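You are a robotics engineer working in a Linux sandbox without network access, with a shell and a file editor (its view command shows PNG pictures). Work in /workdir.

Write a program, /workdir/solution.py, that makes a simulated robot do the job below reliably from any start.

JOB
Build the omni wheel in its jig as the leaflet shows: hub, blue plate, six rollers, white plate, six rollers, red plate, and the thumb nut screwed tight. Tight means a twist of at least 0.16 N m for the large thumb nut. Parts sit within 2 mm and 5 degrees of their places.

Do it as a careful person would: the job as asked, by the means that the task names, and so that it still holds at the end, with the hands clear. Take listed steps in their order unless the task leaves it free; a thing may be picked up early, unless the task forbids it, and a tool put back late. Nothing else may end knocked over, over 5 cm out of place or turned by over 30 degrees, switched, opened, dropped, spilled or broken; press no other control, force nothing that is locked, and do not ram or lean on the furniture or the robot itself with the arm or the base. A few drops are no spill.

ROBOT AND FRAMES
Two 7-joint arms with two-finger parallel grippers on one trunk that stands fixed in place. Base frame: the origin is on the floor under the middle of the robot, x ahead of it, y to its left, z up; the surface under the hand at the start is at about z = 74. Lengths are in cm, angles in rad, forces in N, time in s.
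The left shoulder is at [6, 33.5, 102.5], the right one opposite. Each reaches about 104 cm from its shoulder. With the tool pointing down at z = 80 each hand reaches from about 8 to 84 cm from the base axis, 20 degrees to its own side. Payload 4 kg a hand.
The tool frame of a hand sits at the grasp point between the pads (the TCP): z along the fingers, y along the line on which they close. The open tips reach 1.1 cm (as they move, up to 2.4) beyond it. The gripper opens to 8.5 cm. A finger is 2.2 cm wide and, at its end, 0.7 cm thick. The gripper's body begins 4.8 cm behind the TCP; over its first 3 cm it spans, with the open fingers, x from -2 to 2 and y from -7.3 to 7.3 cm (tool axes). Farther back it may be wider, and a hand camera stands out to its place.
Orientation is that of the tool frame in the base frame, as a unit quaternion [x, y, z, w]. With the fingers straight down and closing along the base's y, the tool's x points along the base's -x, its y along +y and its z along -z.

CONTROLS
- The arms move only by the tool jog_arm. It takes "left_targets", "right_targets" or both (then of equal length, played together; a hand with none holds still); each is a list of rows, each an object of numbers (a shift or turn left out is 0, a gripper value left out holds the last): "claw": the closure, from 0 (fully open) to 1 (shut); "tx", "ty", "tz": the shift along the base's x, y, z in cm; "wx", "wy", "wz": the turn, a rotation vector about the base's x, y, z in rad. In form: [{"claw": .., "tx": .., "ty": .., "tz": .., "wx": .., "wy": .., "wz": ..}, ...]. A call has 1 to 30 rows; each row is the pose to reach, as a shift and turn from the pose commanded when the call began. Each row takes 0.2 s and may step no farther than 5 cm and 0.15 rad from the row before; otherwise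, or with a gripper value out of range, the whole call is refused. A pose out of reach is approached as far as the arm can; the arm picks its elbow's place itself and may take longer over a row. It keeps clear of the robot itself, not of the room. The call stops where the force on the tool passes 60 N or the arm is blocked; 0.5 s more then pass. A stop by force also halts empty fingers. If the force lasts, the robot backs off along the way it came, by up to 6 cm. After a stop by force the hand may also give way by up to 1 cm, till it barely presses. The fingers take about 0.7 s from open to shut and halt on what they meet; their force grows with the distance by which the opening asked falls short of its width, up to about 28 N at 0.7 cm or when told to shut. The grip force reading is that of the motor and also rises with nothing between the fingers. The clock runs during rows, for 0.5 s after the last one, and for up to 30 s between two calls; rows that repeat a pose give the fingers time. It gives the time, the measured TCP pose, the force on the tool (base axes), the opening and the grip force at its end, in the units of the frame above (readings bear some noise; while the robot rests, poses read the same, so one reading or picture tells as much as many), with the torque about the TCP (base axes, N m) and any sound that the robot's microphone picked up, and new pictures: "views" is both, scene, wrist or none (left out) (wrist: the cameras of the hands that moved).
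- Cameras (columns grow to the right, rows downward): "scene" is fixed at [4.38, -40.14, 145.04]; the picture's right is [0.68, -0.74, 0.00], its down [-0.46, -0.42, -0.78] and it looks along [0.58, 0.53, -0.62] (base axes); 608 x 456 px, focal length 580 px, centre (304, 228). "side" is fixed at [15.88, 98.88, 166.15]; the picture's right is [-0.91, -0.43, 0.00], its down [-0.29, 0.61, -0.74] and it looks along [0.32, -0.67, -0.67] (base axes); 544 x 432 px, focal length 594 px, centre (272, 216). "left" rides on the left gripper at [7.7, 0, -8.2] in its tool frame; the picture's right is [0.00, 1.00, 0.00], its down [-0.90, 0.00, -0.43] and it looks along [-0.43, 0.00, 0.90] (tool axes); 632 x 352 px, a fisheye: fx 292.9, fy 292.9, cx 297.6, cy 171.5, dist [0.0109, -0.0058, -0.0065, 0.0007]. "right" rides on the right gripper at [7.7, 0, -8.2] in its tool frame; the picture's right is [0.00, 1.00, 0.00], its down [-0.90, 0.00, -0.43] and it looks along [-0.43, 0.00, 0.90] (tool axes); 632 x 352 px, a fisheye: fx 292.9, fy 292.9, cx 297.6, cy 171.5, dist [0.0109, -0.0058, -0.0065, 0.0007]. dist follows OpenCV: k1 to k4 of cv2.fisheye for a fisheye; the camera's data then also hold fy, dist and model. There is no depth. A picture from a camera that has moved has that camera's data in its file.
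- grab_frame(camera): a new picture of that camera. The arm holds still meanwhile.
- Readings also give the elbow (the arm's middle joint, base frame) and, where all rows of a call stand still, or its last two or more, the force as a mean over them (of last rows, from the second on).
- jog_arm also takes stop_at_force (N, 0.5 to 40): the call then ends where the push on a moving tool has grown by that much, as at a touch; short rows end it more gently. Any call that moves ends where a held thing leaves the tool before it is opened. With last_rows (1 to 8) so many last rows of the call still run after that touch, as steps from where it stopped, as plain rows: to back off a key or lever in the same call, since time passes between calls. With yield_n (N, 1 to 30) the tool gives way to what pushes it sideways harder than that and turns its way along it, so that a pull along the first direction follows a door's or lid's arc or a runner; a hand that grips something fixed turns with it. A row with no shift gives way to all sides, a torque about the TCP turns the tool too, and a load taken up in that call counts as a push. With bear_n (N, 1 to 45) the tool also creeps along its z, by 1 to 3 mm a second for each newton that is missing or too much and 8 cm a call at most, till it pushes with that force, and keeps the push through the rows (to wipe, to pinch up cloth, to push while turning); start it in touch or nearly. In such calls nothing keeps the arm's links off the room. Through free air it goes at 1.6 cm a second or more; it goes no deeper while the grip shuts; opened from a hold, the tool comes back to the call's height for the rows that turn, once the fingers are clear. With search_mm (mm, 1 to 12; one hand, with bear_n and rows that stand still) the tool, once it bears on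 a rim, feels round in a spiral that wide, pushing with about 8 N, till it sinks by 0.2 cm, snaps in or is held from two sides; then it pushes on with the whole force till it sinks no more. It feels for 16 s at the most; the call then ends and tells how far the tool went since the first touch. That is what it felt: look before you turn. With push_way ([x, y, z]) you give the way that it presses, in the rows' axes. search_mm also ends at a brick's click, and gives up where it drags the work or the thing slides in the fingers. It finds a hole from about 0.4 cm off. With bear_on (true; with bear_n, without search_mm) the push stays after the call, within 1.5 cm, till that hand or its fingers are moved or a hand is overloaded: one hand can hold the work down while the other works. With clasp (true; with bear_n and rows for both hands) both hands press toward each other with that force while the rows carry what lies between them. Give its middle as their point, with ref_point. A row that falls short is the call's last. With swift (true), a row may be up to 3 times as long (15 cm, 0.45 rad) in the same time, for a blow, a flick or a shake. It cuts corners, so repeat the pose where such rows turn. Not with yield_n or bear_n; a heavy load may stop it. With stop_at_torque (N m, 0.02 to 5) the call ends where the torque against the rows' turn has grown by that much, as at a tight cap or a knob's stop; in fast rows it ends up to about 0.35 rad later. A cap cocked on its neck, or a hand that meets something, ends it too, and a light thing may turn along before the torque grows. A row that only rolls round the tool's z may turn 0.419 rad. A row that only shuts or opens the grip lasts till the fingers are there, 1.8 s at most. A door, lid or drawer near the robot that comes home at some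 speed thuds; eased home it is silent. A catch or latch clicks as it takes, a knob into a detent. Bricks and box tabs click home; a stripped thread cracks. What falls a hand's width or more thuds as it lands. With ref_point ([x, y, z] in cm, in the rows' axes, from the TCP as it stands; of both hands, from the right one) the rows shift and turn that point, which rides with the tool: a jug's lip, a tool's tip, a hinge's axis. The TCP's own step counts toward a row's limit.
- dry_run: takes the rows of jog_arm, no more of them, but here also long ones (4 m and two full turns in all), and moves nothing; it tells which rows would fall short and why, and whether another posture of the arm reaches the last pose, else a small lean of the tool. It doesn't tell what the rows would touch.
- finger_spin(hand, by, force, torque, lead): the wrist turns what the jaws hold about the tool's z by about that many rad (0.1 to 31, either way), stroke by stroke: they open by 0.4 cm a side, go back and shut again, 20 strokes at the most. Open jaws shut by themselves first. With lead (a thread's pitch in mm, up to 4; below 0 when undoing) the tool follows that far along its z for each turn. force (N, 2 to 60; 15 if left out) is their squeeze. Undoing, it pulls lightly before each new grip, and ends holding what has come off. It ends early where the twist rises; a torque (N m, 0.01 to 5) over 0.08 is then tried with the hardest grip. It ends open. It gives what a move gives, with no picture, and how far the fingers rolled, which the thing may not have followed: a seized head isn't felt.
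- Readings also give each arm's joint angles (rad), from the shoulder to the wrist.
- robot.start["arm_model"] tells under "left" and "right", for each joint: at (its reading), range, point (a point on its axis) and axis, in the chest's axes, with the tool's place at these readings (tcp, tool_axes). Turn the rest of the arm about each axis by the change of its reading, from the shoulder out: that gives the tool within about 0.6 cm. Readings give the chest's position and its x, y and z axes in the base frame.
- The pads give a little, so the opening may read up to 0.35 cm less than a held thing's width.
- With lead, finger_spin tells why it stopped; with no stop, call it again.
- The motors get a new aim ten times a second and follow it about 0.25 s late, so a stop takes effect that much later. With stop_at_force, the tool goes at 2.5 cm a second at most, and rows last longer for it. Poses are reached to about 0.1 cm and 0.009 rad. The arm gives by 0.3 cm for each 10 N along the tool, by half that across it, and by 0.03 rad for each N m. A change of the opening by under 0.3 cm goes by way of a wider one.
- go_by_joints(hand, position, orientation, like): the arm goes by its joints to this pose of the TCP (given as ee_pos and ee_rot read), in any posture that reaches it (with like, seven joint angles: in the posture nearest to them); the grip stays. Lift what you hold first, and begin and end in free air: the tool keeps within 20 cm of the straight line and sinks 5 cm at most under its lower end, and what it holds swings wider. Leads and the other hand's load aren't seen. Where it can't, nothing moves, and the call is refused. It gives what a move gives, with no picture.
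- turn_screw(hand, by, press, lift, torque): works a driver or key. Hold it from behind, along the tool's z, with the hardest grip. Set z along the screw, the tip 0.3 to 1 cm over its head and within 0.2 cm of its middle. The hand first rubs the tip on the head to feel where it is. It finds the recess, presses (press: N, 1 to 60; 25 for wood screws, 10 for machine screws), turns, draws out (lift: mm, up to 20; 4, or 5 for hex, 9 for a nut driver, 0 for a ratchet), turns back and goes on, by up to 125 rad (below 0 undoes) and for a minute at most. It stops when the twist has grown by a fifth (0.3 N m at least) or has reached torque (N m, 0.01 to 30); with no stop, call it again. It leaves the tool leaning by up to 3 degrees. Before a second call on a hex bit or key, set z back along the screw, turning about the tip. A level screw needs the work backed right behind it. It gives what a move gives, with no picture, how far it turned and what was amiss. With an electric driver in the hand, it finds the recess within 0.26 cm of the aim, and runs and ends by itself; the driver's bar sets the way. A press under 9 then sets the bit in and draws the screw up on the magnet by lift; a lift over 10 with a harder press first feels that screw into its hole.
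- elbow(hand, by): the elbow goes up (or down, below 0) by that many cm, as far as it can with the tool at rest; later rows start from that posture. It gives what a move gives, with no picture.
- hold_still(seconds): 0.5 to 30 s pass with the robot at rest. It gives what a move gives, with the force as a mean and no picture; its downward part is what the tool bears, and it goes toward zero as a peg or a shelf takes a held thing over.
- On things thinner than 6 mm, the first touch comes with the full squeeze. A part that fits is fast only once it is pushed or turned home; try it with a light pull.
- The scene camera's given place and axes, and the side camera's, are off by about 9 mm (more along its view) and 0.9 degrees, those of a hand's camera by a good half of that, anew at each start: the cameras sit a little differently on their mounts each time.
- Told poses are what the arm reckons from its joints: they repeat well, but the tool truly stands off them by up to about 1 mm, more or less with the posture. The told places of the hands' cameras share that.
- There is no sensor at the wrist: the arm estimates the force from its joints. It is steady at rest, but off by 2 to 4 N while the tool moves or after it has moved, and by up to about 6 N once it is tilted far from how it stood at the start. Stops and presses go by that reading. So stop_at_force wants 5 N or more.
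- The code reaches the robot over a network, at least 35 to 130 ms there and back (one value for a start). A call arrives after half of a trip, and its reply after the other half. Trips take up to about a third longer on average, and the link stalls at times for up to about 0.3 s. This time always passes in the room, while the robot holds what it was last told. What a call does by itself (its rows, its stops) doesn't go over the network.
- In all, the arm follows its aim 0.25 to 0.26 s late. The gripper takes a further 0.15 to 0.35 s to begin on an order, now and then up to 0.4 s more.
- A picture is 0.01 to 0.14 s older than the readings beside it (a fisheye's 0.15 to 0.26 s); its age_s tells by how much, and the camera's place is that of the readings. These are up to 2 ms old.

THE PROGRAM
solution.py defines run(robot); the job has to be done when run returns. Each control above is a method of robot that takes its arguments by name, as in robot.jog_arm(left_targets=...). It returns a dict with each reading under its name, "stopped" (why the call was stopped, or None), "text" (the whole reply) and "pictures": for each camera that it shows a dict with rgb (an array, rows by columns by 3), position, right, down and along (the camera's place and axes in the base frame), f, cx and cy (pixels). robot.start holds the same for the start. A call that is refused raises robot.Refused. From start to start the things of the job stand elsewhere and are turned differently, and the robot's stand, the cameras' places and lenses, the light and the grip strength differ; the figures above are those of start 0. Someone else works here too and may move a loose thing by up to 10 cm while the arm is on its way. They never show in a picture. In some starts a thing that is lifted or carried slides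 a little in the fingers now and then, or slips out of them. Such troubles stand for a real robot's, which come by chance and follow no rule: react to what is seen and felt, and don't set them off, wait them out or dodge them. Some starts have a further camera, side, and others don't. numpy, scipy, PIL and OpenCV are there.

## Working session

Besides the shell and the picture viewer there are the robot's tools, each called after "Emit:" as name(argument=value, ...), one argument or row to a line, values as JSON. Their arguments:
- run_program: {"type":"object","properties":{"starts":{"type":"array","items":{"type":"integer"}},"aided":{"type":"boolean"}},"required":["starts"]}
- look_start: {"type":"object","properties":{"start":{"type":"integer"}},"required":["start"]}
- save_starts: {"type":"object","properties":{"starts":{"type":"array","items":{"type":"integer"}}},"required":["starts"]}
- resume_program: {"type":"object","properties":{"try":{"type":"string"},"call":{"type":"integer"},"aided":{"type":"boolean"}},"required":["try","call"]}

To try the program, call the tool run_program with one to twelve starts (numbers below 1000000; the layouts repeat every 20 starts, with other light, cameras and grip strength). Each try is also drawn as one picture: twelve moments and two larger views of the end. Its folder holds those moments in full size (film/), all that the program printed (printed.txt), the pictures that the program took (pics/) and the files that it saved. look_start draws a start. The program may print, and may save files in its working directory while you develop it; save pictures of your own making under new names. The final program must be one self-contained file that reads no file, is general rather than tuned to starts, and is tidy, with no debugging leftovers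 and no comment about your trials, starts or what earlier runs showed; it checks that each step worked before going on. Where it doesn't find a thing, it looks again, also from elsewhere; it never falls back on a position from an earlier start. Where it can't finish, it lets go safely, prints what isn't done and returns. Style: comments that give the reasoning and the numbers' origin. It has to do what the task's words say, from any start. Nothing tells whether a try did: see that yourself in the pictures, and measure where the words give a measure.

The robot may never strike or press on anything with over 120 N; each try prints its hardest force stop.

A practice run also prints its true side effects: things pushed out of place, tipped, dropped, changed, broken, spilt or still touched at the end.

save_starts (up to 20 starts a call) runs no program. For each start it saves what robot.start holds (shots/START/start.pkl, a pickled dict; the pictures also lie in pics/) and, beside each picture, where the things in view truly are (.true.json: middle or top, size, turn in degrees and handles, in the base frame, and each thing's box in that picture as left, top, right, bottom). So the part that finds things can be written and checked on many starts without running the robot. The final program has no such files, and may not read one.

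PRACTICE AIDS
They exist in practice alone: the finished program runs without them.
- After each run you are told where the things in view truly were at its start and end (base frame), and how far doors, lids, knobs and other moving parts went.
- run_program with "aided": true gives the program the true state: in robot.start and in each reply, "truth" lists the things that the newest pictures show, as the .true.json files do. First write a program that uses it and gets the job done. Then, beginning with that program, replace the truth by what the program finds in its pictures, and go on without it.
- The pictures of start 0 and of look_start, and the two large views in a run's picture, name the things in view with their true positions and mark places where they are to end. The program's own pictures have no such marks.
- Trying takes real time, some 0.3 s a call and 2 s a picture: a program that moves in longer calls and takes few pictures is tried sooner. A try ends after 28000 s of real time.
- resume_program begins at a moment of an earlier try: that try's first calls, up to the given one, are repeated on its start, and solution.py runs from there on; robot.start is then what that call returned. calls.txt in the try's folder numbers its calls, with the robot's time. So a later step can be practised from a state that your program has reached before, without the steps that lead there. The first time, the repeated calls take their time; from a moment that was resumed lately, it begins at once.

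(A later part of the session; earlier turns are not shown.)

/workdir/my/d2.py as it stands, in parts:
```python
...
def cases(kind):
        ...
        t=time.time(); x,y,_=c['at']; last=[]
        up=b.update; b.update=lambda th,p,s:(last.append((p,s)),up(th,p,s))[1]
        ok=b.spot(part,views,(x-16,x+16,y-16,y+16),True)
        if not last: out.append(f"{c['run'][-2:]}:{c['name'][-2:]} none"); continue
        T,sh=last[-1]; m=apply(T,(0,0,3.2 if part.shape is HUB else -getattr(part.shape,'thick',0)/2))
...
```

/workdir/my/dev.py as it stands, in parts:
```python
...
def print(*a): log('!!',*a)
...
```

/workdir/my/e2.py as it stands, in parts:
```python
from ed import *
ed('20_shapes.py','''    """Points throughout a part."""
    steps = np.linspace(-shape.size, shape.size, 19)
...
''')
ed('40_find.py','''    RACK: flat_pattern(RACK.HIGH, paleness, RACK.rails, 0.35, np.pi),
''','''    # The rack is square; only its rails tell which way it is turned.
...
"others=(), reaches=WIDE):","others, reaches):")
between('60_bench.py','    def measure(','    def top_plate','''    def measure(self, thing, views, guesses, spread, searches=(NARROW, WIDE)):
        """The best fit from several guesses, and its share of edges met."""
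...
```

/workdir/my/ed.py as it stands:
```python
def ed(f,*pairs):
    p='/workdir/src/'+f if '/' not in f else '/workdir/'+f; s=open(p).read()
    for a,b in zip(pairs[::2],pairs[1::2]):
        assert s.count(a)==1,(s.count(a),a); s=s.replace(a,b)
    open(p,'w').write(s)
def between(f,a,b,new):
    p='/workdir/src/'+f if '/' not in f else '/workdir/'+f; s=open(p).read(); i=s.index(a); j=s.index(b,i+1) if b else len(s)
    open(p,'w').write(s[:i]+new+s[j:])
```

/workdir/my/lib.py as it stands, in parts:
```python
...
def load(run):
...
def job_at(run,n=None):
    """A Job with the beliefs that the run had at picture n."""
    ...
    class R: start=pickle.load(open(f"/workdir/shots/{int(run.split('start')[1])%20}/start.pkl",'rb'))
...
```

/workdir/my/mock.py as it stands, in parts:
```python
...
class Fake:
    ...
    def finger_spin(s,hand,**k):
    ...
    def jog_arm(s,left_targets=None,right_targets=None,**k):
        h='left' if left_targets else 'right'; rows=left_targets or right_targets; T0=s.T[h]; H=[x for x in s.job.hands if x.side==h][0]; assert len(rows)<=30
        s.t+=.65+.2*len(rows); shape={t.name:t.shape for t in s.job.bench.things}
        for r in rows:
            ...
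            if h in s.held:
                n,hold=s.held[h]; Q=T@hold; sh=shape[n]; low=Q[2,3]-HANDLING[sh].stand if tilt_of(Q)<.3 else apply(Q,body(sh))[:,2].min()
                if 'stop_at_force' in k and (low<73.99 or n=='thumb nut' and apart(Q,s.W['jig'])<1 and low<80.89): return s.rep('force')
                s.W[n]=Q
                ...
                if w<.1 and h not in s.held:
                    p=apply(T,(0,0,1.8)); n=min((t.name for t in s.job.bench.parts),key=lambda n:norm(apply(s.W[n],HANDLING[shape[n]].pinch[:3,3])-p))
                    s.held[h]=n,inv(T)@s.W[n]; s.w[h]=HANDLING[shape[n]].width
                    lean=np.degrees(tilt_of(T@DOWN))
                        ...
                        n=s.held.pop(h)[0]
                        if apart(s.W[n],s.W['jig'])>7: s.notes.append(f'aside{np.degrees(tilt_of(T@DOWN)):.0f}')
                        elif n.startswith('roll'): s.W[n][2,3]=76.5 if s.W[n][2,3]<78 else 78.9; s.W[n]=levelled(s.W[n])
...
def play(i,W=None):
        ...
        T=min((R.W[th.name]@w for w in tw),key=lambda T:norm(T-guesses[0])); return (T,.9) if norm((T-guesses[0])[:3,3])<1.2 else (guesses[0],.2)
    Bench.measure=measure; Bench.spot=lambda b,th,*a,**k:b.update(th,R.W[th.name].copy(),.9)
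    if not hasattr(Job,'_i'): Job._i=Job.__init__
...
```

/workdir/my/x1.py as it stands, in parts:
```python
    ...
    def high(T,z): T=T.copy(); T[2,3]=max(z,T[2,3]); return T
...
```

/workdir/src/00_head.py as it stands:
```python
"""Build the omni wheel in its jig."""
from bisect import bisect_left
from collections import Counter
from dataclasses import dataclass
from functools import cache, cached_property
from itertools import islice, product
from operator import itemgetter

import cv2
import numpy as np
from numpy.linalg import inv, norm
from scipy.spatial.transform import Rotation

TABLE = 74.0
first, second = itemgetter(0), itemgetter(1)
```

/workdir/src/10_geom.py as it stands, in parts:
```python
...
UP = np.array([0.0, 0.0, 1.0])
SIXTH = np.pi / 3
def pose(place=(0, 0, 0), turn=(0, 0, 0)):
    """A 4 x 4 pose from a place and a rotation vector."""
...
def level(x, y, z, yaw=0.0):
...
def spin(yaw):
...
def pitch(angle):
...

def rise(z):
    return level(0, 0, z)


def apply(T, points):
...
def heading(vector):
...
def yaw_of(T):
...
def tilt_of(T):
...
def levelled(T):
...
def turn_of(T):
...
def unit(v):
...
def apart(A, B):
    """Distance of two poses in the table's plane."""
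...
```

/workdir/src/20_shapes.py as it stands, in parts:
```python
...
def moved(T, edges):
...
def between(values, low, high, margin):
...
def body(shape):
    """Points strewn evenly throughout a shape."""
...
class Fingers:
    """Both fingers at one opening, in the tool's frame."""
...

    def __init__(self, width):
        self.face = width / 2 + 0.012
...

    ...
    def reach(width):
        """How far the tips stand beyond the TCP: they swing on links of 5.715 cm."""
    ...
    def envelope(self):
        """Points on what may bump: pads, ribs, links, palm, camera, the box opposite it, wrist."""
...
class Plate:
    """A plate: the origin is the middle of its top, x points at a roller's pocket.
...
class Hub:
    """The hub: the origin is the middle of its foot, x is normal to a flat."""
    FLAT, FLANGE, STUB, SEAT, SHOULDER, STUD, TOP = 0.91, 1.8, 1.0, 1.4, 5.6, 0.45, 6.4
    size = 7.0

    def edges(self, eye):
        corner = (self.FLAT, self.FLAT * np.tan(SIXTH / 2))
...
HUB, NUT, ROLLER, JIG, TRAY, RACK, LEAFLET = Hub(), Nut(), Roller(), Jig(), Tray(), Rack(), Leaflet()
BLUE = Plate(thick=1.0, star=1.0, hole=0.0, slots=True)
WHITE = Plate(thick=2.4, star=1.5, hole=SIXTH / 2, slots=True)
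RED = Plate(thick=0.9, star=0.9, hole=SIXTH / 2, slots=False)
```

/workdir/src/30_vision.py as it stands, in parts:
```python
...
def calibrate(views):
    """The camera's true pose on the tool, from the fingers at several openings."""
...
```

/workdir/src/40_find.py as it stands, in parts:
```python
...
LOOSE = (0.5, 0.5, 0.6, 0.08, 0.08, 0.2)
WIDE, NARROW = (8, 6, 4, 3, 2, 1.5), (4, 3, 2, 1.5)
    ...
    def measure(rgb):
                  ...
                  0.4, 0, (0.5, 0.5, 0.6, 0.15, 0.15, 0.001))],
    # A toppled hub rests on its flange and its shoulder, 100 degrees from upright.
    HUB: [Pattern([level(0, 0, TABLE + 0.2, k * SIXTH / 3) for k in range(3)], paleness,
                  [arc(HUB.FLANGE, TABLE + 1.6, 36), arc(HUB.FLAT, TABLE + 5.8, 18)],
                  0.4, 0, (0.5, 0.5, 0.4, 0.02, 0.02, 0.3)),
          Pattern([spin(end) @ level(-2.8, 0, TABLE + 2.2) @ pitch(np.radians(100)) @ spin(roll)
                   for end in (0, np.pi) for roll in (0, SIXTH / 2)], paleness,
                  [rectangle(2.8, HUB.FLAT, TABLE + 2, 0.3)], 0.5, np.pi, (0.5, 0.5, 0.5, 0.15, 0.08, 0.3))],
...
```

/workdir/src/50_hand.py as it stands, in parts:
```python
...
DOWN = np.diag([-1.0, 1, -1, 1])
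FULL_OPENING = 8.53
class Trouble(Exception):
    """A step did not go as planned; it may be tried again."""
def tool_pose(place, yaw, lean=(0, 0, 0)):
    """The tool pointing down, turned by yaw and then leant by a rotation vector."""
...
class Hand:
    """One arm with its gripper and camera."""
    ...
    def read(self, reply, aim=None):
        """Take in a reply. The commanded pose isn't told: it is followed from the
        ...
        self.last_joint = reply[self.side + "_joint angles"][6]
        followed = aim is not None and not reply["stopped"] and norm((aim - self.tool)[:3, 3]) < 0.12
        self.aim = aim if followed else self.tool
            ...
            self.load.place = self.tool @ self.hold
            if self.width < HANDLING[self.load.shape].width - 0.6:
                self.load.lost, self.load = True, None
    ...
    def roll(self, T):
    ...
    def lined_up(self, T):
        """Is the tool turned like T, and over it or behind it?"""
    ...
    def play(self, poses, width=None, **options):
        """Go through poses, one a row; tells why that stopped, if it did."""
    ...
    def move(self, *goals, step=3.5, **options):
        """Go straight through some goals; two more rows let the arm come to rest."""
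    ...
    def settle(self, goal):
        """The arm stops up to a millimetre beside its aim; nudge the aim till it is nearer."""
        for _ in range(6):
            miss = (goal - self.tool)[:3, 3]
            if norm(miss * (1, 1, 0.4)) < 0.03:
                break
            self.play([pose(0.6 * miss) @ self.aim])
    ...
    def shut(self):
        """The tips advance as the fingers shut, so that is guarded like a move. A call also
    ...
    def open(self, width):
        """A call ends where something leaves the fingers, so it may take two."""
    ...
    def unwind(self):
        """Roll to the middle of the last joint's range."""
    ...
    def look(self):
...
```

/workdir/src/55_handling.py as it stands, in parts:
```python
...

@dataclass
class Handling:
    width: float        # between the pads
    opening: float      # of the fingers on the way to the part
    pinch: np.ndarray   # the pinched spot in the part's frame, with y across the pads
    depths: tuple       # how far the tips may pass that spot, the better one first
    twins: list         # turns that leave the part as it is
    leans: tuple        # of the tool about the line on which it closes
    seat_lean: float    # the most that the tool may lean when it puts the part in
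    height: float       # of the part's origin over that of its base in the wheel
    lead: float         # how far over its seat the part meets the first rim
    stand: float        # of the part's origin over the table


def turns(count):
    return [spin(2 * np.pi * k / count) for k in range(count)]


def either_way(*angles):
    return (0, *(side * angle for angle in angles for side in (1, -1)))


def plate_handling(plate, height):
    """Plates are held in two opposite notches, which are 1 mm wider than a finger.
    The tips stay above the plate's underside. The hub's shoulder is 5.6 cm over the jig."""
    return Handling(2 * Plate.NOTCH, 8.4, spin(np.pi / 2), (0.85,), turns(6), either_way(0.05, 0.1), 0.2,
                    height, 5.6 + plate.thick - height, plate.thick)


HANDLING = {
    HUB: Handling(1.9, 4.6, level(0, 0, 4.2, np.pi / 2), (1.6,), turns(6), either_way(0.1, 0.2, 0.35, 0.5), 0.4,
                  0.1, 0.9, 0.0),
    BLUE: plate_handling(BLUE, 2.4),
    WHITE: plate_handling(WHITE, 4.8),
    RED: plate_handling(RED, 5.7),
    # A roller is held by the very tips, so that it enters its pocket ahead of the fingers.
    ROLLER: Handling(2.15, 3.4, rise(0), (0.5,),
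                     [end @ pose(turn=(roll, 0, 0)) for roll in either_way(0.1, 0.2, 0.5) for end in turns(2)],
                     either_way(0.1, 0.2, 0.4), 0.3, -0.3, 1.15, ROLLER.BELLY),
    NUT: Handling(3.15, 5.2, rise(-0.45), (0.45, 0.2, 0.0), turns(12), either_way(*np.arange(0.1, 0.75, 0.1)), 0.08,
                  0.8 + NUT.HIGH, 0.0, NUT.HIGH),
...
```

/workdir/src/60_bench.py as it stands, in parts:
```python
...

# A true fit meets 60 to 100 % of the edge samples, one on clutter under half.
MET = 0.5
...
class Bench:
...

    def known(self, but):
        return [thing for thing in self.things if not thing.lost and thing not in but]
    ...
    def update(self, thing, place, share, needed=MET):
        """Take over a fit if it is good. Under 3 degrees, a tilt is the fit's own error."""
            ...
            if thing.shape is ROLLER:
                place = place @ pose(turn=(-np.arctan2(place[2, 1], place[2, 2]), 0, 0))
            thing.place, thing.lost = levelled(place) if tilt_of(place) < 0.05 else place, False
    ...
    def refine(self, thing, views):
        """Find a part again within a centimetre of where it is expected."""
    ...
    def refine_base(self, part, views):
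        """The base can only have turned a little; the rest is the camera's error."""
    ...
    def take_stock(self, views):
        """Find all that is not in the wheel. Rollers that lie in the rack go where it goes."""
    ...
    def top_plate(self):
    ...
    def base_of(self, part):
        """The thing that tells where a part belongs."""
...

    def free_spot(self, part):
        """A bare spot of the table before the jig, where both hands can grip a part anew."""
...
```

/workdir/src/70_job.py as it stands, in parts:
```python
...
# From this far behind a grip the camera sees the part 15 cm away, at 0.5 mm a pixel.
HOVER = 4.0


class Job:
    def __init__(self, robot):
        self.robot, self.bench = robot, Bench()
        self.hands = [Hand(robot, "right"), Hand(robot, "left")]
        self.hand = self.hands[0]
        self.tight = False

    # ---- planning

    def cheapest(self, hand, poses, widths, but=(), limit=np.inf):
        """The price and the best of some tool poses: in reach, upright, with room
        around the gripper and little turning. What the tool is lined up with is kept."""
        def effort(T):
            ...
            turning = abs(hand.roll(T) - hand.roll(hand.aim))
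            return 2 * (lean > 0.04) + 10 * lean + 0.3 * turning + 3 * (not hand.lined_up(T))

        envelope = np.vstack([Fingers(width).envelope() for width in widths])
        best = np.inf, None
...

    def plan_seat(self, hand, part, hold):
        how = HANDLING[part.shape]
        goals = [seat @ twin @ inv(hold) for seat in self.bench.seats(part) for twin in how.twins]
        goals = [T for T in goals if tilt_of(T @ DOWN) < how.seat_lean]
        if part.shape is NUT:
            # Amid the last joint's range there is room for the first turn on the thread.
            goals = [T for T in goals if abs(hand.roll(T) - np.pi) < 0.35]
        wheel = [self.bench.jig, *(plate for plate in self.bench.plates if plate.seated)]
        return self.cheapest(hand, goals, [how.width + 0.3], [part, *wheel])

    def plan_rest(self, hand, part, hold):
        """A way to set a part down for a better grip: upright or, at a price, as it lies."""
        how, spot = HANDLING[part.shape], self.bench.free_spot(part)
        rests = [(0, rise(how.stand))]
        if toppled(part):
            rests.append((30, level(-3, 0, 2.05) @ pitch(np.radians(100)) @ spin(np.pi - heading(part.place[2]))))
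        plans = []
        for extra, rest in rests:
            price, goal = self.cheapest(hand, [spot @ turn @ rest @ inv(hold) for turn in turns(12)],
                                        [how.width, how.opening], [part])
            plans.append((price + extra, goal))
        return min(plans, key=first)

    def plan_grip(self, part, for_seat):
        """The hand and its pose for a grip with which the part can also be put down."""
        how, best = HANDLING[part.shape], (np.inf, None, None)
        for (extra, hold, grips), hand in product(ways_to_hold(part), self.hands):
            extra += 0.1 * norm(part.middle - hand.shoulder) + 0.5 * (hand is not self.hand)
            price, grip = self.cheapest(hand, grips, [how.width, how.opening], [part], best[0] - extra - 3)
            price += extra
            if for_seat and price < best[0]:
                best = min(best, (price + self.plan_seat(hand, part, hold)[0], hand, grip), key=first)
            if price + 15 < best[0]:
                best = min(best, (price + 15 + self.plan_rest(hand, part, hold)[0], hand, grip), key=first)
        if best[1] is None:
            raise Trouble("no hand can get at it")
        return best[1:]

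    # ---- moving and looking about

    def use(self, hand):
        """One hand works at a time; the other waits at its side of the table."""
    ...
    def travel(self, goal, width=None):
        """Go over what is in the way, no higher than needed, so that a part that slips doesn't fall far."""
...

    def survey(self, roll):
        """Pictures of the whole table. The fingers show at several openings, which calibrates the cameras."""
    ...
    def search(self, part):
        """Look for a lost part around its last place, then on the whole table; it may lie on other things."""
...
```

```bash
cd /workdir/my; grep -h -B1 "slipped out" ../runs/008*/log.txt | cut -c1-330; grep -h "check" ../runs/008*/log.txt | python -c "
import sys,re,numpy as np
A={}
for l in sys.stdin:
    m=re.search(r'check (\w+).* \(([-\d.,]+)\)mm\(([-\d.,]+)\)',l); A.setdefault(m[1],[]).append([float(x) for x in (m[2]+','+m[3]).split(',')])
for k,v in A.items(): print(k,len(v),np.min(v,0),np.max(v,0))
"; tail -22 ../runs/008_start0/log.txt | cut -c1-260
```

```text
[40] width 1.88
[41] !! hub: it slipped out of the fingers
--
[307]    > jog_arm stopped in row 10 (right hand): the held thing left the tool
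[307] !! roller 12: it slipped out of the fingers
--
[317]    > jog_arm stopped in row 9 (left hand): the held thing left the tool
[317] !! thumb nut: it slipped out of the fingers
hub 11 [-1.3 -0.6  0.4 -0.2 -0.4 -0.2] [0.3 1.3 1.7 1.  0.5 1. ]
blue 11 [-1.  -0.4  0.1 -0.1 -0.1 -0. ] [ 0.5  0.7  1.3  0.2  0.2 -0. ]
roller 131 [-2.7 -0.7 -0.2  0.  -0.4 -1.5] [0.7 0.7 0.5 0.  0.5 2.2]
white 11 [-0.6 -0.4 -0.4 -0.1 -0.   0. ] [0.9 0.2 1.3 0.2 0.3 0. ]
red 10 [-0.3 -0.3  0.1 -0.2 -0.  -0. ] [ 0.5  0.6  1.4  0.2  0.3 -0. ]
thumb 9 [-0.2 -0.1 -0.4 -0.4 -1.2 -0. ] [ 0.2  0.2 -0.2  1.3  1.4 -0. ]
[295] == ['thumb nut'] 494s
[299] refine thumb nut 0.94 (39.47,5.00,75.28) y-29.7 t0.5 
[299] grip left lean0 roll1.2
[301] width 3.19
[304] held 0.78 (-0.4,-0.2,0.1) (-1.2,-0.6,0.0)  base 0.93
[313] insert True (1.7,0.7,-1.5) lean1
[316] check thumb nut True 0.94 (-0.1,0.1,-0.2)mm(1.0,-1.0,-0.0)  twist-2.4
[316] == ['tightening'] 528s
[318]    > finger_spin fingers rolled: 12.008 strokes: 5
[320] refine red plate 0.93 (54.45,5.02,80.14) y-3.9 t0.1 err(-1,0,1) tt0
[320] refine thumb nut 0.93 (54.44,5.03,81.89) y-32.5 t0.6 
[322]    > finger_spin fingers rolled: 12.008 strokes: 5
[324] refine red plate 0.94 (54.43,5.01,80.14) y-4.0 t0.1 err(-1,0,1) tt0
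[324] refine thumb nut 0.84 (54.41,5.04,81.57) y-32.5 t1.5 
[326]    > finger_spin fingers rolled: 5.55 strokes: 4 stopped: the twist at the wrist rose to the torque asked for
[328] refine red plate 0.95 (54.47,5.05,80.12) y-0.7 t0.1 err(-0,-0,1) tt0
[328] refine thumb nut 0.87 (54.45,5.07,81.44) y-32.5 t1.1 
[330]    > finger_spin fingers rolled: 0.192 strokes: 2 stopped: the twist at the wrist rose to the torque asked for
[332] refine red plate 0.97 (54.47,5.01,80.14) y-2.0 t0.1 err(-0,0,1) tt0
[332] refine thumb nut 0.84 (54.45,5.02,81.46) y-32.5 t0.4 
[334] !! The wheel is built and its nut is tight.
[334] cpu 23.65 pics 69
```

```bash
cd /workdir/my; cat > e3.py <<'EOF'
from ed import *
# ---- hand
ed('50_hand.py',"if self.width < HANDLING[self.load.shape].width - 0.6:","if self.width < widths(self.load, self.hold)[0] - 0.6:",
'''        """The arm stops up to a millimetre beside its aim; nudge the aim till it is nearer."""
        for _ in range(6):
            miss = (goal - self.tool)[:3, 3]
            if norm(miss * (1, 1, 0.4)) < 0.03:
''','''        """The arm stops up to a millimetre beside its aim. Nudge the aim till the miss
        across the tool is a third of that, content with a little less at each try."""
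        for allowed in np.linspace(0.025, 0.06, 10):
            miss = (goal - self.tool)[:3, 3]
            if norm(miss * (1, 1, 0.3)) < allowed:
''',"norm((aim - self.tool)[:3, 3]) < 0.12","norm((aim - self.tool)[:3, 3]) < 0.15")
# ---- handling
between('55_handling.py','@dataclass',None,'''@dataclass
class Handling:
    width: float        # between the pads
    room: float         # how much wider the fingers open on the way to the part
    pinch: np.ndarray   # the pinched spot in the part's frame, with y across the pads
    depths: tuple       # how far the tips may pass that spot, the best first
    twins: list         # turns that leave the part as it is
    leans: tuple        # of the tool about the line on which it closes
    seat_lean: float    # the most that the tool may lean when it puts the part in
    height: float       # of the part's origin over that of its base in the wheel
    lead: float         # how far over its seat the part meets the first rim
    rests: tuple        # tilts at which it may be set down, the best first


def turns(count):
    return [spin(2 * np.pi * k / count) for k in range(count)]


def either_way(*values):
    return (0, *(side * value for value in values for side in (1, -1)))


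def plate_handling(plate, height):
    """Plates are held in two opposite notches, with the tips just short of the underside."""
    return Handling(width=2 * Plate.NOTCH, room=2.9, pinch=spin(np.pi / 2), depths=(plate.star - 0.12, plate.star - 0.4),
                    twins=turns(6), leans=either_way(0.05, 0.1, 0.2), seat_lean=0.2,
                    height=height, lead=HUB.SHOULDER + plate.thick - height, rests=(0,))


HANDLING = {
    HUB: Handling(width=1.9, room=2.7, pinch=level(0, 0, 3.5, np.pi / 2), depths=(0.9,),
                  twins=turns(6), leans=either_way(0.1, 0.2, 0.35, 0.5), seat_lean=0.4,
                  height=0.1, lead=0.9, rests=(0, HUB.LYING)),
    BLUE: plate_handling(BLUE, HUB.SEAT + BLUE.thick),
    WHITE: plate_handling(WHITE, HUB.SEAT + BLUE.thick + WHITE.thick),
    RED: plate_handling(RED, HUB.SEAT + BLUE.thick + WHITE.thick + RED.thick),
    # A roller is held by the very tips, so that it enters its pocket ahead of the fingers.
    ROLLER: Handling(width=2.15, room=1.25, pinch=rise(0), depths=(0.5, 0.25),
                     twins=[end @ roll(angle) for angle in either_way(0.1, 0.2, 0.35, 0.5) for end in turns(2)],
                     leans=either_way(0.1, 0.2, 0.4, 0.7, 1.0), seat_lean=0.3,
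                     height=-0.3, lead=1.15, rests=(0, 0.6)),
    # The nut rights itself from 0.6 rad; from upside down it takes two grips, with a rest on its rim.
    NUT: Handling(width=3.15, room=2.05, pinch=rise(-NUT.DISC / 2), depths=(0.45, 0.2, 0.0),
                  twins=turns(12), leans=either_way(*np.arange(0.1, 0.75, 0.1)), seat_lean=0.08,
                  height=HUB.TOP - HUB.SHOULDER + NUT.HIGH, lead=0.0, rests=(0, 0.6, np.pi / 2)),
}
# How far a fit may take a part from where it is expected, along and about its own
# axes; 0.001 marks a turn that can't be seen or can't happen. A loose part is free,
# a held one is lined up by the pads, a seated one has only the play of its seat.
PLATES = dict.fromkeys((BLUE, WHITE, RED), LOOSE)
FREE = {**PLATES, HUB: (0.5, 0.5, 0.5, 0.05, 0.05, 0.3),
        ROLLER: (0.5, 0.5, 0.6, 0.001, 0.1, 0.2), NUT: (0.5, 0.5, 0.6, 0.15, 0.15, 0.001)}
HELD = {**PLATES, HUB: (0.2, 0.2, 0.2, 0.01, 0.01, 0.001),
        ROLLER: (0.2, 0.03, 0.2, 0.001, 0.02, 0.01), NUT: (0.2, 0.2, 0.2, 0.02, 0.02, 0.001)}
SEATED = {**PLATES, HUB: (0.1, 0.1, 0.3, 0.02, 0.02, 0.01),
          ROLLER: (0.05, 0.2, 0.05, 0.001, 0.02, 0.05), NUT: FREE[NUT]}


def end_on(part, hold):
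    return part.shape is ROLLER and abs(hold[1, 0]) > 0.7


def widths(part, hold):
    """The fingers' opening on a part that they hold so, and on the way to it."""
    how = HANDLING[part.shape]
    width = 2 * ROLLER.PIN_END if end_on(part, hold) else how.width
    return width, width + how.room


def ways_to_hold(part):
    """Each way is a price, the part's pose in the tool's frame and the tool poses that take it so."""
    how, place, tilt = HANDLING[part.shape], part.place, tilt_of(part.place)
    toppled = part.shape in (HUB, NUT) and tilt > 0.9
    ways = list(product(enumerate(how.depths), [0], how.leans, [how.pinch]))
    if toppled:
        # From above, with the pads' middle or corner. The turn that rights the part
        # is shared between the lean at the grip and that at the release.
        ways += product(enumerate((0.45, 0.2, 0.0)), either_way(0.8), either_way(0.25, 0.5, 0.7, 0.87),
                        [how.pinch @ pitch(tilt) @ end for end in turns(2)])
    if toppled or part.shape is NUT:
        place = place @ spin(heading(place[2]) - yaw_of(how.pinch))   # the first twin then closes level
    if part.shape is ROLLER:
        # One that has no room at its sides is taken by its pin's ends.
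        ways += product(enumerate(how.depths), [0], [0], [spin(np.pi / 2)])
    for (rank, depth), aside, lean, pinch in ways:
        tips = Fingers.reach(widths(part, inv(pinch))[0])
        grip = pinch @ pitch(lean) @ level(aside, 0, tips - depth) @ DOWN
        yield 2 * rank + 4 * abs(aside), inv(grip), [place @ twin @ grip for twin in how.twins]


''')
ed('10_geom.py','''def rise(z):''','''def roll(angle):
    return pose(turn=(angle, 0, 0))


def rise(z):''')
ed('20_shapes.py','''0.45, 6.4
    size = 7.0
''','''0.45, 6.4
    LYING = np.radians(100)   # its tilt when it rests on flange and shoulder
    size = 7.0
''')
ed('40_find.py','''    # A toppled hub rests on its flange and its shoulder, 100 degrees from upright.
''','''    # The hub stands or lies.
''','pitch(np.radians(100)) @ spin(roll)','pitch(HUB.LYING) @ spin(turn)','for roll in (0, SIXTH / 2)','for turn in (0, SIXTH / 2)')
# ---- bench
between('60_bench.py','# A true fit','    def known(','''# A true fit meets 60 to 100 % of the edge samples. One on clutter meets under half,
# though the best of a wide search may reach 60 %.
MET, SURE = 0.5, 0.65
# The part of the table that the hands can reach: x from, x to, y from, y to.
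WHOLE_TABLE = (18, 100, -55, 60)


class Thing:
    """place is where a thing was last known, also while it is lost; slot is a roller's pose in the rack."""

    def __init__(self, name, shape, slot=None):
        self.name, self.shape, self.slot, self.place = name, shape, slot, None
        self.lost, self.racked, self.seated = True, slot is not None, False

    @property
    def middle(self):
        return apply(self.place, body(self.shape).mean(axis=0))


class Bench:
    """What is known of the things on the table."""

    def __init__(self):
        self.leaflet, self.jig = Thing("leaflet", LEAFLET), Thing("jig", JIG)
        self.tray, self.rack = Thing("tray", TRAY), Thing("rack", RACK)
        self.hub, self.nut = Thing("hub", HUB), Thing("thumb nut", NUT)
        self.plates = [Thing("blue plate", BLUE), Thing("white plate", WHITE), Thing("red plate", RED)]
        self.rollers = [Thing(f"roller {k + 1}", ROLLER, slot) for k, slot in enumerate(RACK.slots)]
        self.things = [self.leaflet, self.jig, self.tray, self.rack, *self.unseated()]

    def unseated(self):
        """The parts that are not in the wheel yet, in the leaflet's order."""
        blue, white, red = self.plates
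        parts = [self.hub, blue, *self.rollers[:6], white, *self.rollers[6:], red, self.nut]
        return [part for part in parts if not part.seated]

''')
ed('60_bench.py',"place @ pose(turn=(-np.arctan2(place[2, 1], place[2, 2]), 0, 0))","place @ roll(-np.arctan2(place[2, 1], place[2, 2]))   # y level",
'''    def free_spot(''','''    def nearest_seat(self, part):
        seats = (seat @ twin for seat in self.seats(part) for twin in HANDLING[part.shape].twins)
        return levelled(min(seats, key=lambda seat: norm(seat - part.place)))

    def in_seat(self, part):
        """The bounds are what the pictures tell apart; a part caught on a rim lies at least 0.5 cm high."""
        off = inv(self.nearest_seat(part)) @ part.place
        askew = tilt_of(off) if part is self.nut else norm(turn_of(off))
        return norm(off[:2, 3]) < 0.3 and off[2, 3] < 0.35 and askew < 0.1

    def free_spot(''')
# ---- job
between('70_job.py','    def __init__','    def cheapest','''    def __init__(self, robot):
        self.robot, self.bench = robot, Bench()
        self.hands = [Hand(robot, "right"), Hand(robot, "left")]
        self.hand = self.hands[0]
        # Each survey has the cameras turned another way, and so sees what the last one missed.
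        self.survey_rolls = cycle((0.4, 1.5, 5.2, 2.8))
        self.tight = self.straight = False

    # ---- planning

''')
ed('70_job.py',"def cheapest(self, hand, poses, widths, but","def cheapest(self, hand, poses, openings, but","for width in widths])","for width in openings])")
between('70_job.py','    def plan_seat','    # ---- moving','''    def plan_seat(self, hand, part, hold):
        """The price and the tool pose for putting a part that is held so in the wheel."""
        how = HANDLING[part.shape]
        goals = [seat @ twin @ inv(hold) for seat in self.bench.seats(part) for twin in how.twins]
        goals = [T for T in goals if tilt_of(T @ DOWN) < how.seat_lean and not end_on(part, hold)]
        if part.shape is NUT:
            # Amid the last joint's range there is room for the first turn on the thread.
            goals = [T for T in goals if abs(hand.roll(T) - np.pi) < 0.35]
        wheel = [self.bench.jig, *(plate for plate in self.bench.plates if plate.seated)]
        return self.cheapest(hand, goals, [how.width + 0.3], [part, *wheel])

    def plan_rest(self, hand, part, hold):
        """The price and the tool pose for setting a part down on the table."""
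        spot, plans = self.bench.free_spot(part), []
        for rank, tilt in enumerate(HANDLING[part.shape].rests):
            rests = [pose(turn=angle * hold[1, :3]) for angle in {tilt, -tilt}]
            goals = [spot @ turn @ rise(-apply(rest, body(part.shape))[:, 2].min()) @ rest @ inv(hold)
                     for rest in rests for turn in turns(12)]
            price, goal = self.cheapest(hand, goals, widths(part, hold), [part])
            plans.append((price + 5 * rank + 25 * (tilt > 1), goal))
        return min(plans, key=first)

    def plan_grip(self, part, for_seat):
        """The hand, its pose and the hold for a grip with which the part can also be put down:
        in its seat or, at the price of a second grip, on the table."""
        best = (np.inf,)
        for (extra, hold, grips), hand in product(ways_to_hold(part), self.hands):
            extra += 0.1 * norm(part.middle - hand.shoulder) + 0.5 * (hand is not self.hand)
            price, grip = self.cheapest(hand, grips, widths(part, hold), [part], best[0] - extra - 3)
            price += extra
            if for_seat and price < best[0]:
                best = min(best, (price + self.plan_seat(hand, part, hold)[0], hand, grip, hold), key=first)
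            if price + 15 < best[0]:
                best = min(best, (price + 15 + self.plan_rest(hand, part, hold)[0], hand, grip, hold), key=first)
        if best[0] == np.inf:
            # Rollers are all alike, so one that is hemmed in can wait till the others are gone.
            self.bench.rollers.sort(key=lambda roller: roller is part)
            part.lost = True
            raise Trouble("no hand can get at it")
        return best[1:]

''')
between('70_job.py','    def survey',None,'''    def survey(self):
        """Pictures of the whole table. The fingers show at several openings, which calibrates the cameras."""
        views, turn = [], next(self.survey_rolls)
        for hand, spots in zip(self.hands, SURVEY_SPOTS):
            self.use(hand)
            own = []
            for (x, y), width in zip(spots, (FULL_OPENING, 6.0, 3.0, FULL_OPENING)):
                place = np.array([x, y, TABLE + 28])
                self.travel(tool_pose(place, heading(place - hand.shoulder) + hand.sign * turn), width)
                own.append(hand.look())
            if hand.mount_share < 0.8:
                hand.mount, hand.mount_share = max((hand.mount, hand.mount_share), calibrate(own), key=second)
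            for view in own:
                view.mount = hand.mount
            views += own
        self.bench.take_stock(views)
        return views

    def look_around(self, point):
        """Pictures of a spot from three sides, with the tips 17 cm over the table."""
        self.use(min(self.hands, key=lambda hand: norm(point - hand.shoulder) + 15 * (hand is not self.hand)))
        hand, views = self.hand, []
        out = unit((point - hand.shoulder) * (1, 1, 0))
        place = np.r_[point[:2], TABLE + 18] - out * max(0, norm((point - hand.shoulder)[:2]) - 66)
        for turn in sorted((0.3, 2.4, 4.5), reverse=bool(hand.roll(hand.aim) > 2.4)):
            poses = [tool_pose(place - back * out, heading(out) + hand.sign * turn) for back in (0, 4, 8, 12)]
            goal = next((T for T in poses if self.cheapest(hand, [T], [FULL_OPENING])[0] < np.inf), None)
            if goal is not None:
                self.travel(goal, FULL_OPENING)
                views.append(hand.look())
        return views

    def search(self, part):
        """Look for a lost part around its last place and, unless that leaves no doubt, on the whole table."""
        bench, best = self.bench, (None, 0)
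        if part.place is not None and not part.racked:
            x, y, _ = part.middle
            best = bench.spot(part, self.look_around(part.middle), (x - 16, x + 16, y - 16, y + 16), fallen=True)
        for _ in range(2):
            if best[1] < SURE:
                views = self.survey()
                if not part.lost:
                    return
                best = max(best, bench.spot(part, views, fallen=True), key=second)
        if not bench.update(part, *best):
            raise Trouble("it was not found")
        part.racked = False

    # ---- taking a part

    def sight(self, part, for_seat):
        """Bring a hand over a part and find it afresh, for it may have been moved. Gives the grip and the hold."""
        hand, grip, hold = self.plan_grip(part, for_seat)
        for _ in range(4):
            self.use(hand)
            opening, views = widths(part, hold)[1], []
            if not part.racked:
                # A second picture, from the side, tells the height.
                sides = [grip @ pose((x, y, -HOVER - 3)) for x in (0, 4) for y in (7, -7)]
                side = self.cheapest(hand, sides, [opening])[1]
                if side is not None:
                    self.travel(side, opening)
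                    views.append(hand.look())
            self.travel(grip @ rise(-HOVER), opening)
            if not self.bench.refine(part, [hand.look(), *views]):
                break
            hand, grip, hold = self.plan_grip(part, for_seat)
            if hand is self.hand and hand.lined_up(grip) and widths(part, hold)[1] == opening:
                return grip, hold
        part.lost = True
        raise Trouble("it is not where it was")

    def enter_notches(self, grip):
        """Feed the fingers into a plate's notches, which leave them half a millimetre a side; where
        they catch on the corners, try beside. Wide open fingers are shorter, so the tool dips for it."""
        hand, opening, inside = self.hand, self.hand.width, 2 * Plate.STEP - 0.5
        dip = Fingers.reach(2 * Plate.NOTCH) - Fingers.reach(inside)
        for x in either_way(0.07, 0.14):
            if hand.move(grip @ level(x, 0, dip), step=0.3, stop_at_force=7):
                return False
            hand.settle(hand.aim)
            hand.play([hand.aim] * 3, inside)
            if hand.width < inside + 0.2:
                return not hand.move(hand.aim @ rise(-dip))
            hand.open(opening)
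        return False

    def grasp(self, part, grip, width):
        """Go down to a grip and shut; if the width isn't the part's, open and come back."""
        hand = self.hand
        hover, opening = hand.aim, hand.width
        if (not hand.move(grip @ rise(-2.5), grip, step=0.45, stop_at_force=7)
                and (part not in self.bench.plates or self.enter_notches(grip))
                and not hand.shut() and abs(hand.width - width) < 0.35):
            return
        hand.open(opening)
        hand.move(hover, step=1.5)
        raise Trouble("the grip missed")

    def pick(self, part, for_seat):
        grip, hold = self.sight(part, for_seat)
        self.grasp(part, grip, widths(part, hold)[0])
        hand = self.hand
        # The pads centre the part between them; the other ways it stays where it was.
        hand.hold = pose((inv(hand.tool) @ grip)[:3, 3] * (1, 0, 1)) @ hold
        hand.load, part.racked = part, False

    # ---- putting it down

    def release(self, opening):
        self.hand.open(opening)
        self.hand.move(self.hand.aim @ rise(-HOVER), step=1.0)

    def set_down(self):
        """Lower the held part till it touches, and let go."""
        hand, part = self.hand, self.hand.load
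        lowest = apply(part.place, body(part.shape))[:, 2].min()
        hand.move(rise(TABLE - 0.6 - lowest) @ hand.aim, step=0.15, stop_at_force=6)
        self.release(widths(part, hand.hold)[1])

    def set_aside(self):
        goal = self.plan_rest(self.hand, self.hand.load, self.hand.hold)[1]
        if goal is not None:
            self.travel(rise(1.2) @ goal)
        self.set_down()

    def look_at_load(self):
        """One picture tells how the part sits in the fingers and where its base is;
        errors of the camera's pose cancel between the two."""
        hand, part = self.hand, self.hand.load
        view = hand.look()
        guesses = [view.tool @ level(x, 0, 0) @ hand.hold for x in either_way(0.25, 0.5, 0.75)]
        place, share = self.bench.measure(part, [view], guesses, HELD[part.shape], [NARROW])
        if share > MET:
            hand.hold, part.place = inv(view.tool) @ place, place
        self.bench.refine_base(part, [view])
        return share > MET

    def insert(self, goal):
        """Lower the part into its seat. Tells whether it got past the rim."""
        hand, part = self.hand, self.hand.load
        lead = HANDLING[part.shape].lead
        entry = rise(lead + 0.2) @ goal
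        if hand.move(entry, step=0.4, stop_at_force=7):
            return False
        hand.settle(entry)
        if part.shape is ROLLER:
            # The tips stop on the plate, with the barrel in its pocket and the pins just over their slots.
            tips = apply(goal, Fingers(hand.width).envelope())[:, 2].min()
            hand.move(rise(self.bench.top_plate().place[2, 3] - tips) @ goal, step=0.1, stop_at_force=6)
            return (hand.tool - goal)[2, 3] < lead - 0.15
        if part.shape is NUT:
            hand.move(rise(-0.3) @ goal, step=0.08, stop_at_force=6)
            # The first turn is about the nut's own axis, wherever it sits in the fingers.
            nut = hand.aim @ hand.hold
            hand.play([nut @ level(0, 0, -0.12 * k, -2.2 * k) @ inv(hand.hold) for k in np.linspace(0.05, 1, 20)])
            return True
        for _ in range(3):
            if (hand.tool - goal)[2, 3] > lead - 0.3:
                hand.move(rise(lead - 0.45) @ goal, step=0.08, stop_at_force=6)
            if (hand.tool - goal)[2, 3] < lead - 0.3:
                hand.move(rise(-0.1) @ goal, step=0.25, stop_at_force=8)
            if (hand.tool - goal)[2, 3] < 0.3:
                break
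            # The hexagons have 0.3 mm of play, less than the arm's error: feel for the way in.
            hand.play([hand.aim] * 3, bear_n=10, search_mm=2.5, push_way=[0, 0, -1])
            goal = level(*(hand.tool - goal)[:2, 3], 0) @ goal
        return (hand.tool - goal)[2, 3] < lead - 0.3

    def check(self, part):
        """See that a part lies in its seat."""
        bench, views = self.bench, [self.hand.look()]
        bench.refine_base(part, views)
        guesses = [bench.nearest_seat(part), levelled(part.place)]
        seen = bench.update(part, *bench.measure(part, views, guesses, SEATED[part.shape], [NARROW]))
        part.seated = seen and bench.in_seat(part)
        if not part.seated:
            part.lost = True
            raise Trouble("it does not show in its seat")

    def seat(self):
        """Put the held part in the wheel, or aside if this grip doesn't allow that. Later tries go a little
        to either side along the tool's x, which one picture can mistake for a change of height."""
        hand, part = self.hand, self.hand.load
        goal = self.plan_seat(hand, part, hand.hold)[1]
        for tries, x in enumerate((0, *either_way(0.08, 0.16))):
            if goal is None:
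                break
            self.travel(rise(HANDLING[part.shape].lead + 1.3) @ goal)
            sure = self.look_at_load() or tries > 0
            goal = self.plan_seat(hand, part, hand.hold)[1]
            if sure and goal is not None and hand.lined_up(goal) and self.insert(goal @ level(x, 0, 0)):
                self.release(hand.width + 0.8)
                self.check(part)
                return
        self.set_aside()

    # ---- the nut

    def nut_grip(self):
        """The tool over the seated nut, amid the last joint's range, with the tips at the disc's underside."""
        place = self.bench.nut.place[:3, 3] + (Fingers.reach(2 * NUT.RIM) - NUT.DISC) * UP
        return tool_pose(place, heading(place - self.hand.shoulder) + np.pi)

    def tighten(self):
        """Screw the nut down till it twice stands a twist well over the 0.16 N m asked for."""
        hand, bench, nut, how = self.hand, self.bench, self.bench.nut, HANDLING[NUT]
        plate, proofs = bench.top_plate(), 0
        self.travel(self.nut_grip() @ rise(-HOVER), how.width + 0.8)
        for _ in range(8):
            hand.move(self.nut_grip(), step=0.45, stop_at_force=7)
            # The thread measures 1.5 mm a turn.
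            reply = hand.read(self.robot.finger_spin(hand=hand.side, by=12, lead=1.5, torque=0.22))
            hand.unwind()
            if not bench.refine(nut, [hand.look()]) or not bench.in_seat(nut):
                nut.seated, nut.lost = False, True
                raise Trouble("the nut does not show on the stud")
            down = (nut.place - plate.place)[2, 3] < NUT.HIGH + 0.25
            proofs += down and "rose to the torque" in (reply["stopped"] or "")
            if proofs == 2:
                self.tight = True
                return
        raise Trouble("the nut does not get tight")

    def straighten(self):
        """Tightening drags the wheel through the hexagons' play, up to 5 degrees, which is 4 mm
        at the rollers. Turn it back by the nut; that takes far less twist than would undo it."""
        hand, bench, how = self.hand, self.bench, HANDLING[NUT]
        hand.move(self.nut_grip() @ rise(-HOVER), step=1.0)
        for _ in range(4):
            views = [hand.look()]
            if not (bench.refine(bench.top_plate(), views) and bench.refine(bench.nut, views)):
                raise Trouble("the wheel does not show")
            twist = bench.twist()
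            if abs(twist) < 0.015:
                self.straight = True
                return
            self.grasp(bench.nut, self.nut_grip(), how.width)
            hand.play([hand.aim @ spin(k * twist) for k in np.linspace(0.1, 1, 10)], stop_at_torque=0.08)
            self.release(how.width + 0.8)

    # ---- the whole

    def step(self):
        """Do the next thing that is due, whatever state the last step left."""
        bench, nut = self.bench, self.bench.nut
        if not bench.unseated():
            return self.straighten() if self.tight else self.tighten()
        due = bench.unseated()[0]
        # The wheel, 6.3 cm in radius, and the fingers around it would cover a nut that lies by the jig.
        part = self.hand.load or (nut if not nut.lost and apart(nut.place, bench.jig.place) < 9.5 else due)
        missing = next((thing for thing in (nut, due) if thing.lost), None)
        if missing and not self.hand.load:
            self.search(missing)
            missing.seated = missing is due and bench.in_seat(due)   # it may have fallen right in
            return None
        if not self.hand.load:
            self.pick(part, for_seat=part is due)
        return self.seat() if part is due else self.set_aside()

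    def attempt(self, task, action, *arguments):
        try:
            action(*arguments)
        except (Trouble, self.robot.Refused) as trouble:
            print(f"{task}: {trouble}")

    def build(self):
        for hand in self.hands:
            self.attempt("unfolding", hand.unfold)
        for _ in range(4):
            if any(thing.lost for thing in self.bench.things):
                self.attempt("looking", self.survey)
        if self.bench.jig.lost:
            print("The jig was not found.")
            return
        tries = Counter()
        # A part takes up to three steps where it has to be gripped anew; the rest are for mishaps.
        while self.undone() and tries[self.undone()[0]] < 12:
            tries[self.undone()[0]] += 1
            self.attempt(self.undone()[0], self.step)

    def withdraw(self):
        for put_down in (self.set_aside, self.set_down):
            if self.hand.load:
                self.attempt("letting go", put_down)
        self.attempt("withdrawing", self.travel, self.hand.home)

    def undone(self):
        return ([part.name for part in self.bench.unseated()]
                + ["tightening"] * (not self.tight) + ["straightening"] * (not self.straight))


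def run(robot):
    job = Job(robot)
    try:
        job.build()
    finally:
        job.withdraw()
        print("Not done: " + ", ".join(job.undone()) if job.undone() else "The wheel is built and its nut is tight.")
''')
ed('70_job.py','''HOVER = 4.0
''','''HOVER = 4.0
# Places of the right and the left hand from which their pictures overlap on the table.
SURVEY_SPOTS = ((38, -38), (58, -28), (44, -12)), ((38, 38), (62, 36), (62, 8), (38, 5))
''')
# ---- tools
ed('my/mock.py',"low=Q[2,3]-HANDLING[sh].stand if tilt_of(Q)<.3 else apply(Q,body(sh))[:,2].min()","low=apply(Q,body(sh))[:,2].min()+.04",
"s.w[h]=HANDLING[shape[n]].width","s.w[h]=widths(Thing(n,shape[n]),s.held[h][1])[0]","s.job.bench.parts","s.job.bench.things[4:]",
"b.update(th,R.W[th.name].copy(),.9)","(R.W[th.name].copy(),.9)",
"s.notes.append(f'aside{np.degrees(tilt_of(T@DOWN)):.0f}')","""
                            Q=s.W[n]; t=tilt_of(Q); s.notes.append(f'aside{np.degrees(tilt_of(T@DOWN)):.0f}/t{np.degrees(t):.0f}')
                            if t<1 or shape[n] is ROLLER: s.W[n]=level(*Q[:2,3],74+{HUB:0,NUT:1.3,ROLLER:1.085}.get(shape[n],getattr(shape[n],'thick',0)),yaw_of(Q))""")
EOF
python e3.py && sed -i 's/^from itertools import islice/from itertools import cycle, islice/' ../src/00_head.py && (OMP_NUM_THREADS=1 python mock.py 0 2 4 6 8 10 12 14 16 18 > o0 2>&1 & OMP_NUM_THREADS=1 python mock.py 1 3 5 7 9 11 13 15 17 19 > o1 2>&1; wait; cat o0 o1 | cut -c1-260)
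```

```text
0 531s calls195 pics70 cpu11 aside0/t0
2 525s calls194 pics70 cpu10 thumb nut:l29 aside29/t0
4 506s calls185 pics68 cpu9 hub:r0 blue plate:r0
6 505s calls186 pics68 cpu8
8 511s calls185 pics68 cpu8 hub:l11
10 531s calls194 pics72 cpu17 hub:r29 aside70/t0 hub:r0 blue plate:r0
12 512s calls187 pics68 cpu9 hub:r6 blue plate:r0
14 505s calls185 pics68 cpu10 hub:l6
16 528s calls196 pics70 cpu13 roller 1:l0 roller 2:l0 thumb nut:l11 aside11/t0
18 543s calls200 pics72 cpu9 thumb nut:l9 aside0/t34 thumb nut:r0
1 505s calls186 pics68 cpu10
3 507s calls186 pics68 cpu9 roller 1:r6 roller 5:r6
5 539s calls199 pics70 cpu12 roller 5:l0 roller 6:l0 thumb nut:l11 aside11/t0
7 512s calls187 pics68 cpu9
9 507s calls187 pics68 cpu8
11 536s calls197 pics70 cpu11 hub:r11 blue plate:r0 thumb nut:l29 aside29/t0
13 501s calls184 pics68 cpu9
15 509s calls186 pics68 cpu10
17 512s calls187 pics68 cpu10
19 507s calls187 pics67 cpu9 hub:r0 blue plate:r0
```

```bash
cd /workdir/my; cat > e4.py <<'EOF'
from ed import *
ed('70_job.py',"2 * (lean > 0.04) + 10 * lean + 0.3","2 * (lean > 0.04) + 10 * lean * (1 + lean) + 0.3",
"price + 5 * rank + 25 * (tilt > 1)","price + 15 * rank + 50 * (tilt > 1)",
'''            part.lost = True
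            raise Trouble("no hand''','''            part.lost = part is self.bench.unseated()[0]
            raise Trouble("no hand''',
'''        for _ in range(4):
            views = [hand.look()]
''','''        for allowed in (0.012, 0.016, 0.02, 0.04):
            views = [hand.look()]
''',"abs(twist) < 0.015","abs(twist) < allowed")
between('70_job.py','    def step(','    def attempt','''    def step(self):
        """Do the next thing that is due, whatever state the last step left."""
        bench, nut, load = self.bench, self.bench.nut, self.hand.load
        due = next(iter(bench.unseated()), None)
        if self.tight:
            self.straighten()
        elif due is None:
            self.tighten()
        elif load is due:
            self.seat()
        elif load:
            self.set_aside()
        elif due.lost:
            self.search(due)
            due.seated = bench.in_seat(due)   # it may have fallen right in
        elif nut.lost and nut.place is not None:
            self.search(nut)
        elif not nut.lost and apart(nut.place, bench.jig.place) < 9.5:
            # The wheel, 6.3 cm in radius, and the fingers around it would cover the nut.
            self.pick(nut, for_seat=nut is due)
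        else:
            self.pick(due, for_seat=True)

''')
ed('70_job.py',"takes up to three steps where","takes two steps, up to six where","< 12:","< 16:")
ed('my/d2.py','''        up=b.update; b.update=lambda th,p,s:(last.append((p,s)),up(th,p,s))[1]
        ok=b.spot(part,views,(x-16,x+16,y-16,y+16),True)
''','''        last=[b.spot(part,views,(x-16,x+16,y-16,y+16),True)]; ok=b.update(part,*last[0]); last=[(part.place if ok else last[0][0],last[0][1])]
''')
EOF
python e4.py; rm found.pkl; cat > p1.py <<'EOF'
from d2 import *
out=[]
for c,b,part,views in cases(sys.argv[1:]):
    if (c['run'],part.name) not in FOUND: continue
    j=job_at(c['run']); j.bench=b; part.place=FOUND[c['run'],part.name]; part.lost=part.racked=False; t=time.time()
    o=f"{c['run'][-2:]}:{c['name'][:1]+c['name'][-1:]} t{np.degrees(tilt_of(part.place)):.0f} "
    fs=b.base_of(part) is not None
    if fs and b.in_seat(part): out.append(o+'INSEAT'); continue
    try:
        h,g,hold=j.plan_grip(part,fs); o+=f"{h.side[0]}{np.degrees(tilt_of(g@DOWN)):.0f}"+'E'*int(end_on(part,hold))
        if fs and j.plan_seat(h,part,hold)[1] is not None: o+=' seat'
        else:
            T=j.plan_rest(h,part,hold)[1]; o+=f" rest{np.degrees(tilt_of(T@DOWN)):.0f}/t{np.degrees(tilt_of(T@hold)):.0f}"
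    except Trouble as e: o+='NONE'
    out.append(o+f' {time.time()-t:.0f}s')
print('; '.join(out))
EOF
python d2.py hub nut plate roller | tr ';' '\n' | grep -vE " (0\.[7-9].|1\.00) e(0\.[0-3]|-1)" | tr '\n' ';'; echo; python p1.py hub nut plate roller
```

```text
Traceback (most recent call last):
  File "/workdir/my/d2.py", line 26, in <module>
    for c,b,part,views in cases(sys.argv[1:]):
                          ~~~~~^^^^^^^^^^^^^^
  File "/workdir/my/d2.py", line 16, in cases
    for t in b.parts:
             ^^^^^^^
AttributeError: 'Bench' object has no attribute 'parts'
Traceback (most recent call last):
  File "/workdir/my/p1.py", line 3, in <module>
    for c,b,part,views in cases(sys.argv[1:]):
                          ~~~~~^^^^^^^^^^^^^^
  File "/workdir/my/d2.py", line 16, in cases
    for t in b.parts:
             ^^^^^^^
AttributeError: 'Bench' object has no attribute 'parts'
```

```bash
cd /workdir/my; sed -i 's/for t in b.parts:/for t in b.things[4:]:/' d2.py; python d2.py hub nut plate roller | tr ';' '\n' | grep -vE " (0\.[7-9].|1\.00) e(0\.[0-3]|-1)" | tr '\n' ';'; echo; python p1.py hub nut plate roller
```

```text
 24:r1 0.84 e0.4 t90/90 1s; 24:r6 0.61 e12.8 t90/90 11s; 24:r9 0.90 e0.4 t87/87 1s; 33:r3 0.72 e2.4 t98/90 1s; 33:r5 0.63 e1.9 t84/90 15s; 33:r7 0.74 e2.1 t72/73 7s; 33:r8 0.72 e1.4 t116/73 3s; 33:r9 0.62 e0.9 t108/90 14s; 36:hb 0.63 e0.2 t104/104 36s; 11:hb 0.48 e19.2 t45/125 38s; 13:hb 0.49 e12.4 t124/13 39s; 22:hb 0.44 e16.6 t53/121 39s;
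23:be t14 r14 seat 0s; 23:tt t10 l1 rest11/t0 1s; 23:re t0 l0 seat 0s; 24:r1 t0 l8 seat 0s; 24:r2 t5 r5E rest0/t0 0s; 24:r3 t0 r6 rest0/t0 0s; 24:r4 t0 r0 seat 0s; 24:r5 t0 r0 seat 1s; 24:r7 t12 NONE 0s; 24:r8 t0 INSEAT; 24:r9 t3 NONE 0s; 24:r0 t9 r18 rest23/t0 0s; 24:we t15 l15 rest0/t0 1s; 24:tt t0 l0 rest0/t0 0s; 24:re t0 r0 seat 0s; 26:hb t0 l0 rest0/t0 0s; 26:be t5 r8 rest11/t0 0s; 26:tt t0 l0 rest0/t0 0s; 26:we t12 l12 seat 0s; 26:re t11 l11 seat 0s; 33:r1 t0 r0 seat 0s; 33:r2 t0 l0 seat 0s; 33:r4 t15 r16 seat 0s; 33:r6 t0 r0 seat 0s; 33:we t11 l11 seat 0s; 33:tt t0 l6 rest6/t0 0s; 34:hb t0 r0 seat 0s; 34:be t0 r0 seat 0s; 34:tt t0 r0 rest0/t0 0s; 34:we t8 l8 seat 0s; 34:re t15 l13 seat 0s; 36:hb t104 r0 rest4/t100 1s; 36:be t11 NONE 0s; 36:tt t0 r6 rest6/t0 0s; 36:we t13 l13 seat 0s; 36:re t3 l1 seat 0s; 37:hb t14 r14 seat 0s; 37:be t13 l13 seat 0s; 37:tt t66 l37 rest3/t34 0s; 37:we t7 l7 seat 0s; 39:hb t119 r0 rest19/t100 1s; 39:be t14 l14 seat 0s; 39:tt t37 NONE 0s; 39:we t0 l0 seat 0s; 39:re t14 l2 seat 0s; 14:hb t17 NONE 0s; 14:be t12 NONE 0s; 22:be t19 r19 seat 0s; t4:we t25 l25 seat 0s; 14:we t17 r17 seat 0s; 22:we t15 r10 seat 0s; 13:re t13 r13 seat 0s; 17:r1 t56 NONE 0s; 17:r2 t18 l18 seat 0s; 17:r5 t0 r0E rest0/t0 0s; t3:r5 t0 l0 seat 0s; t6:r3 t0 INSEAT
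```

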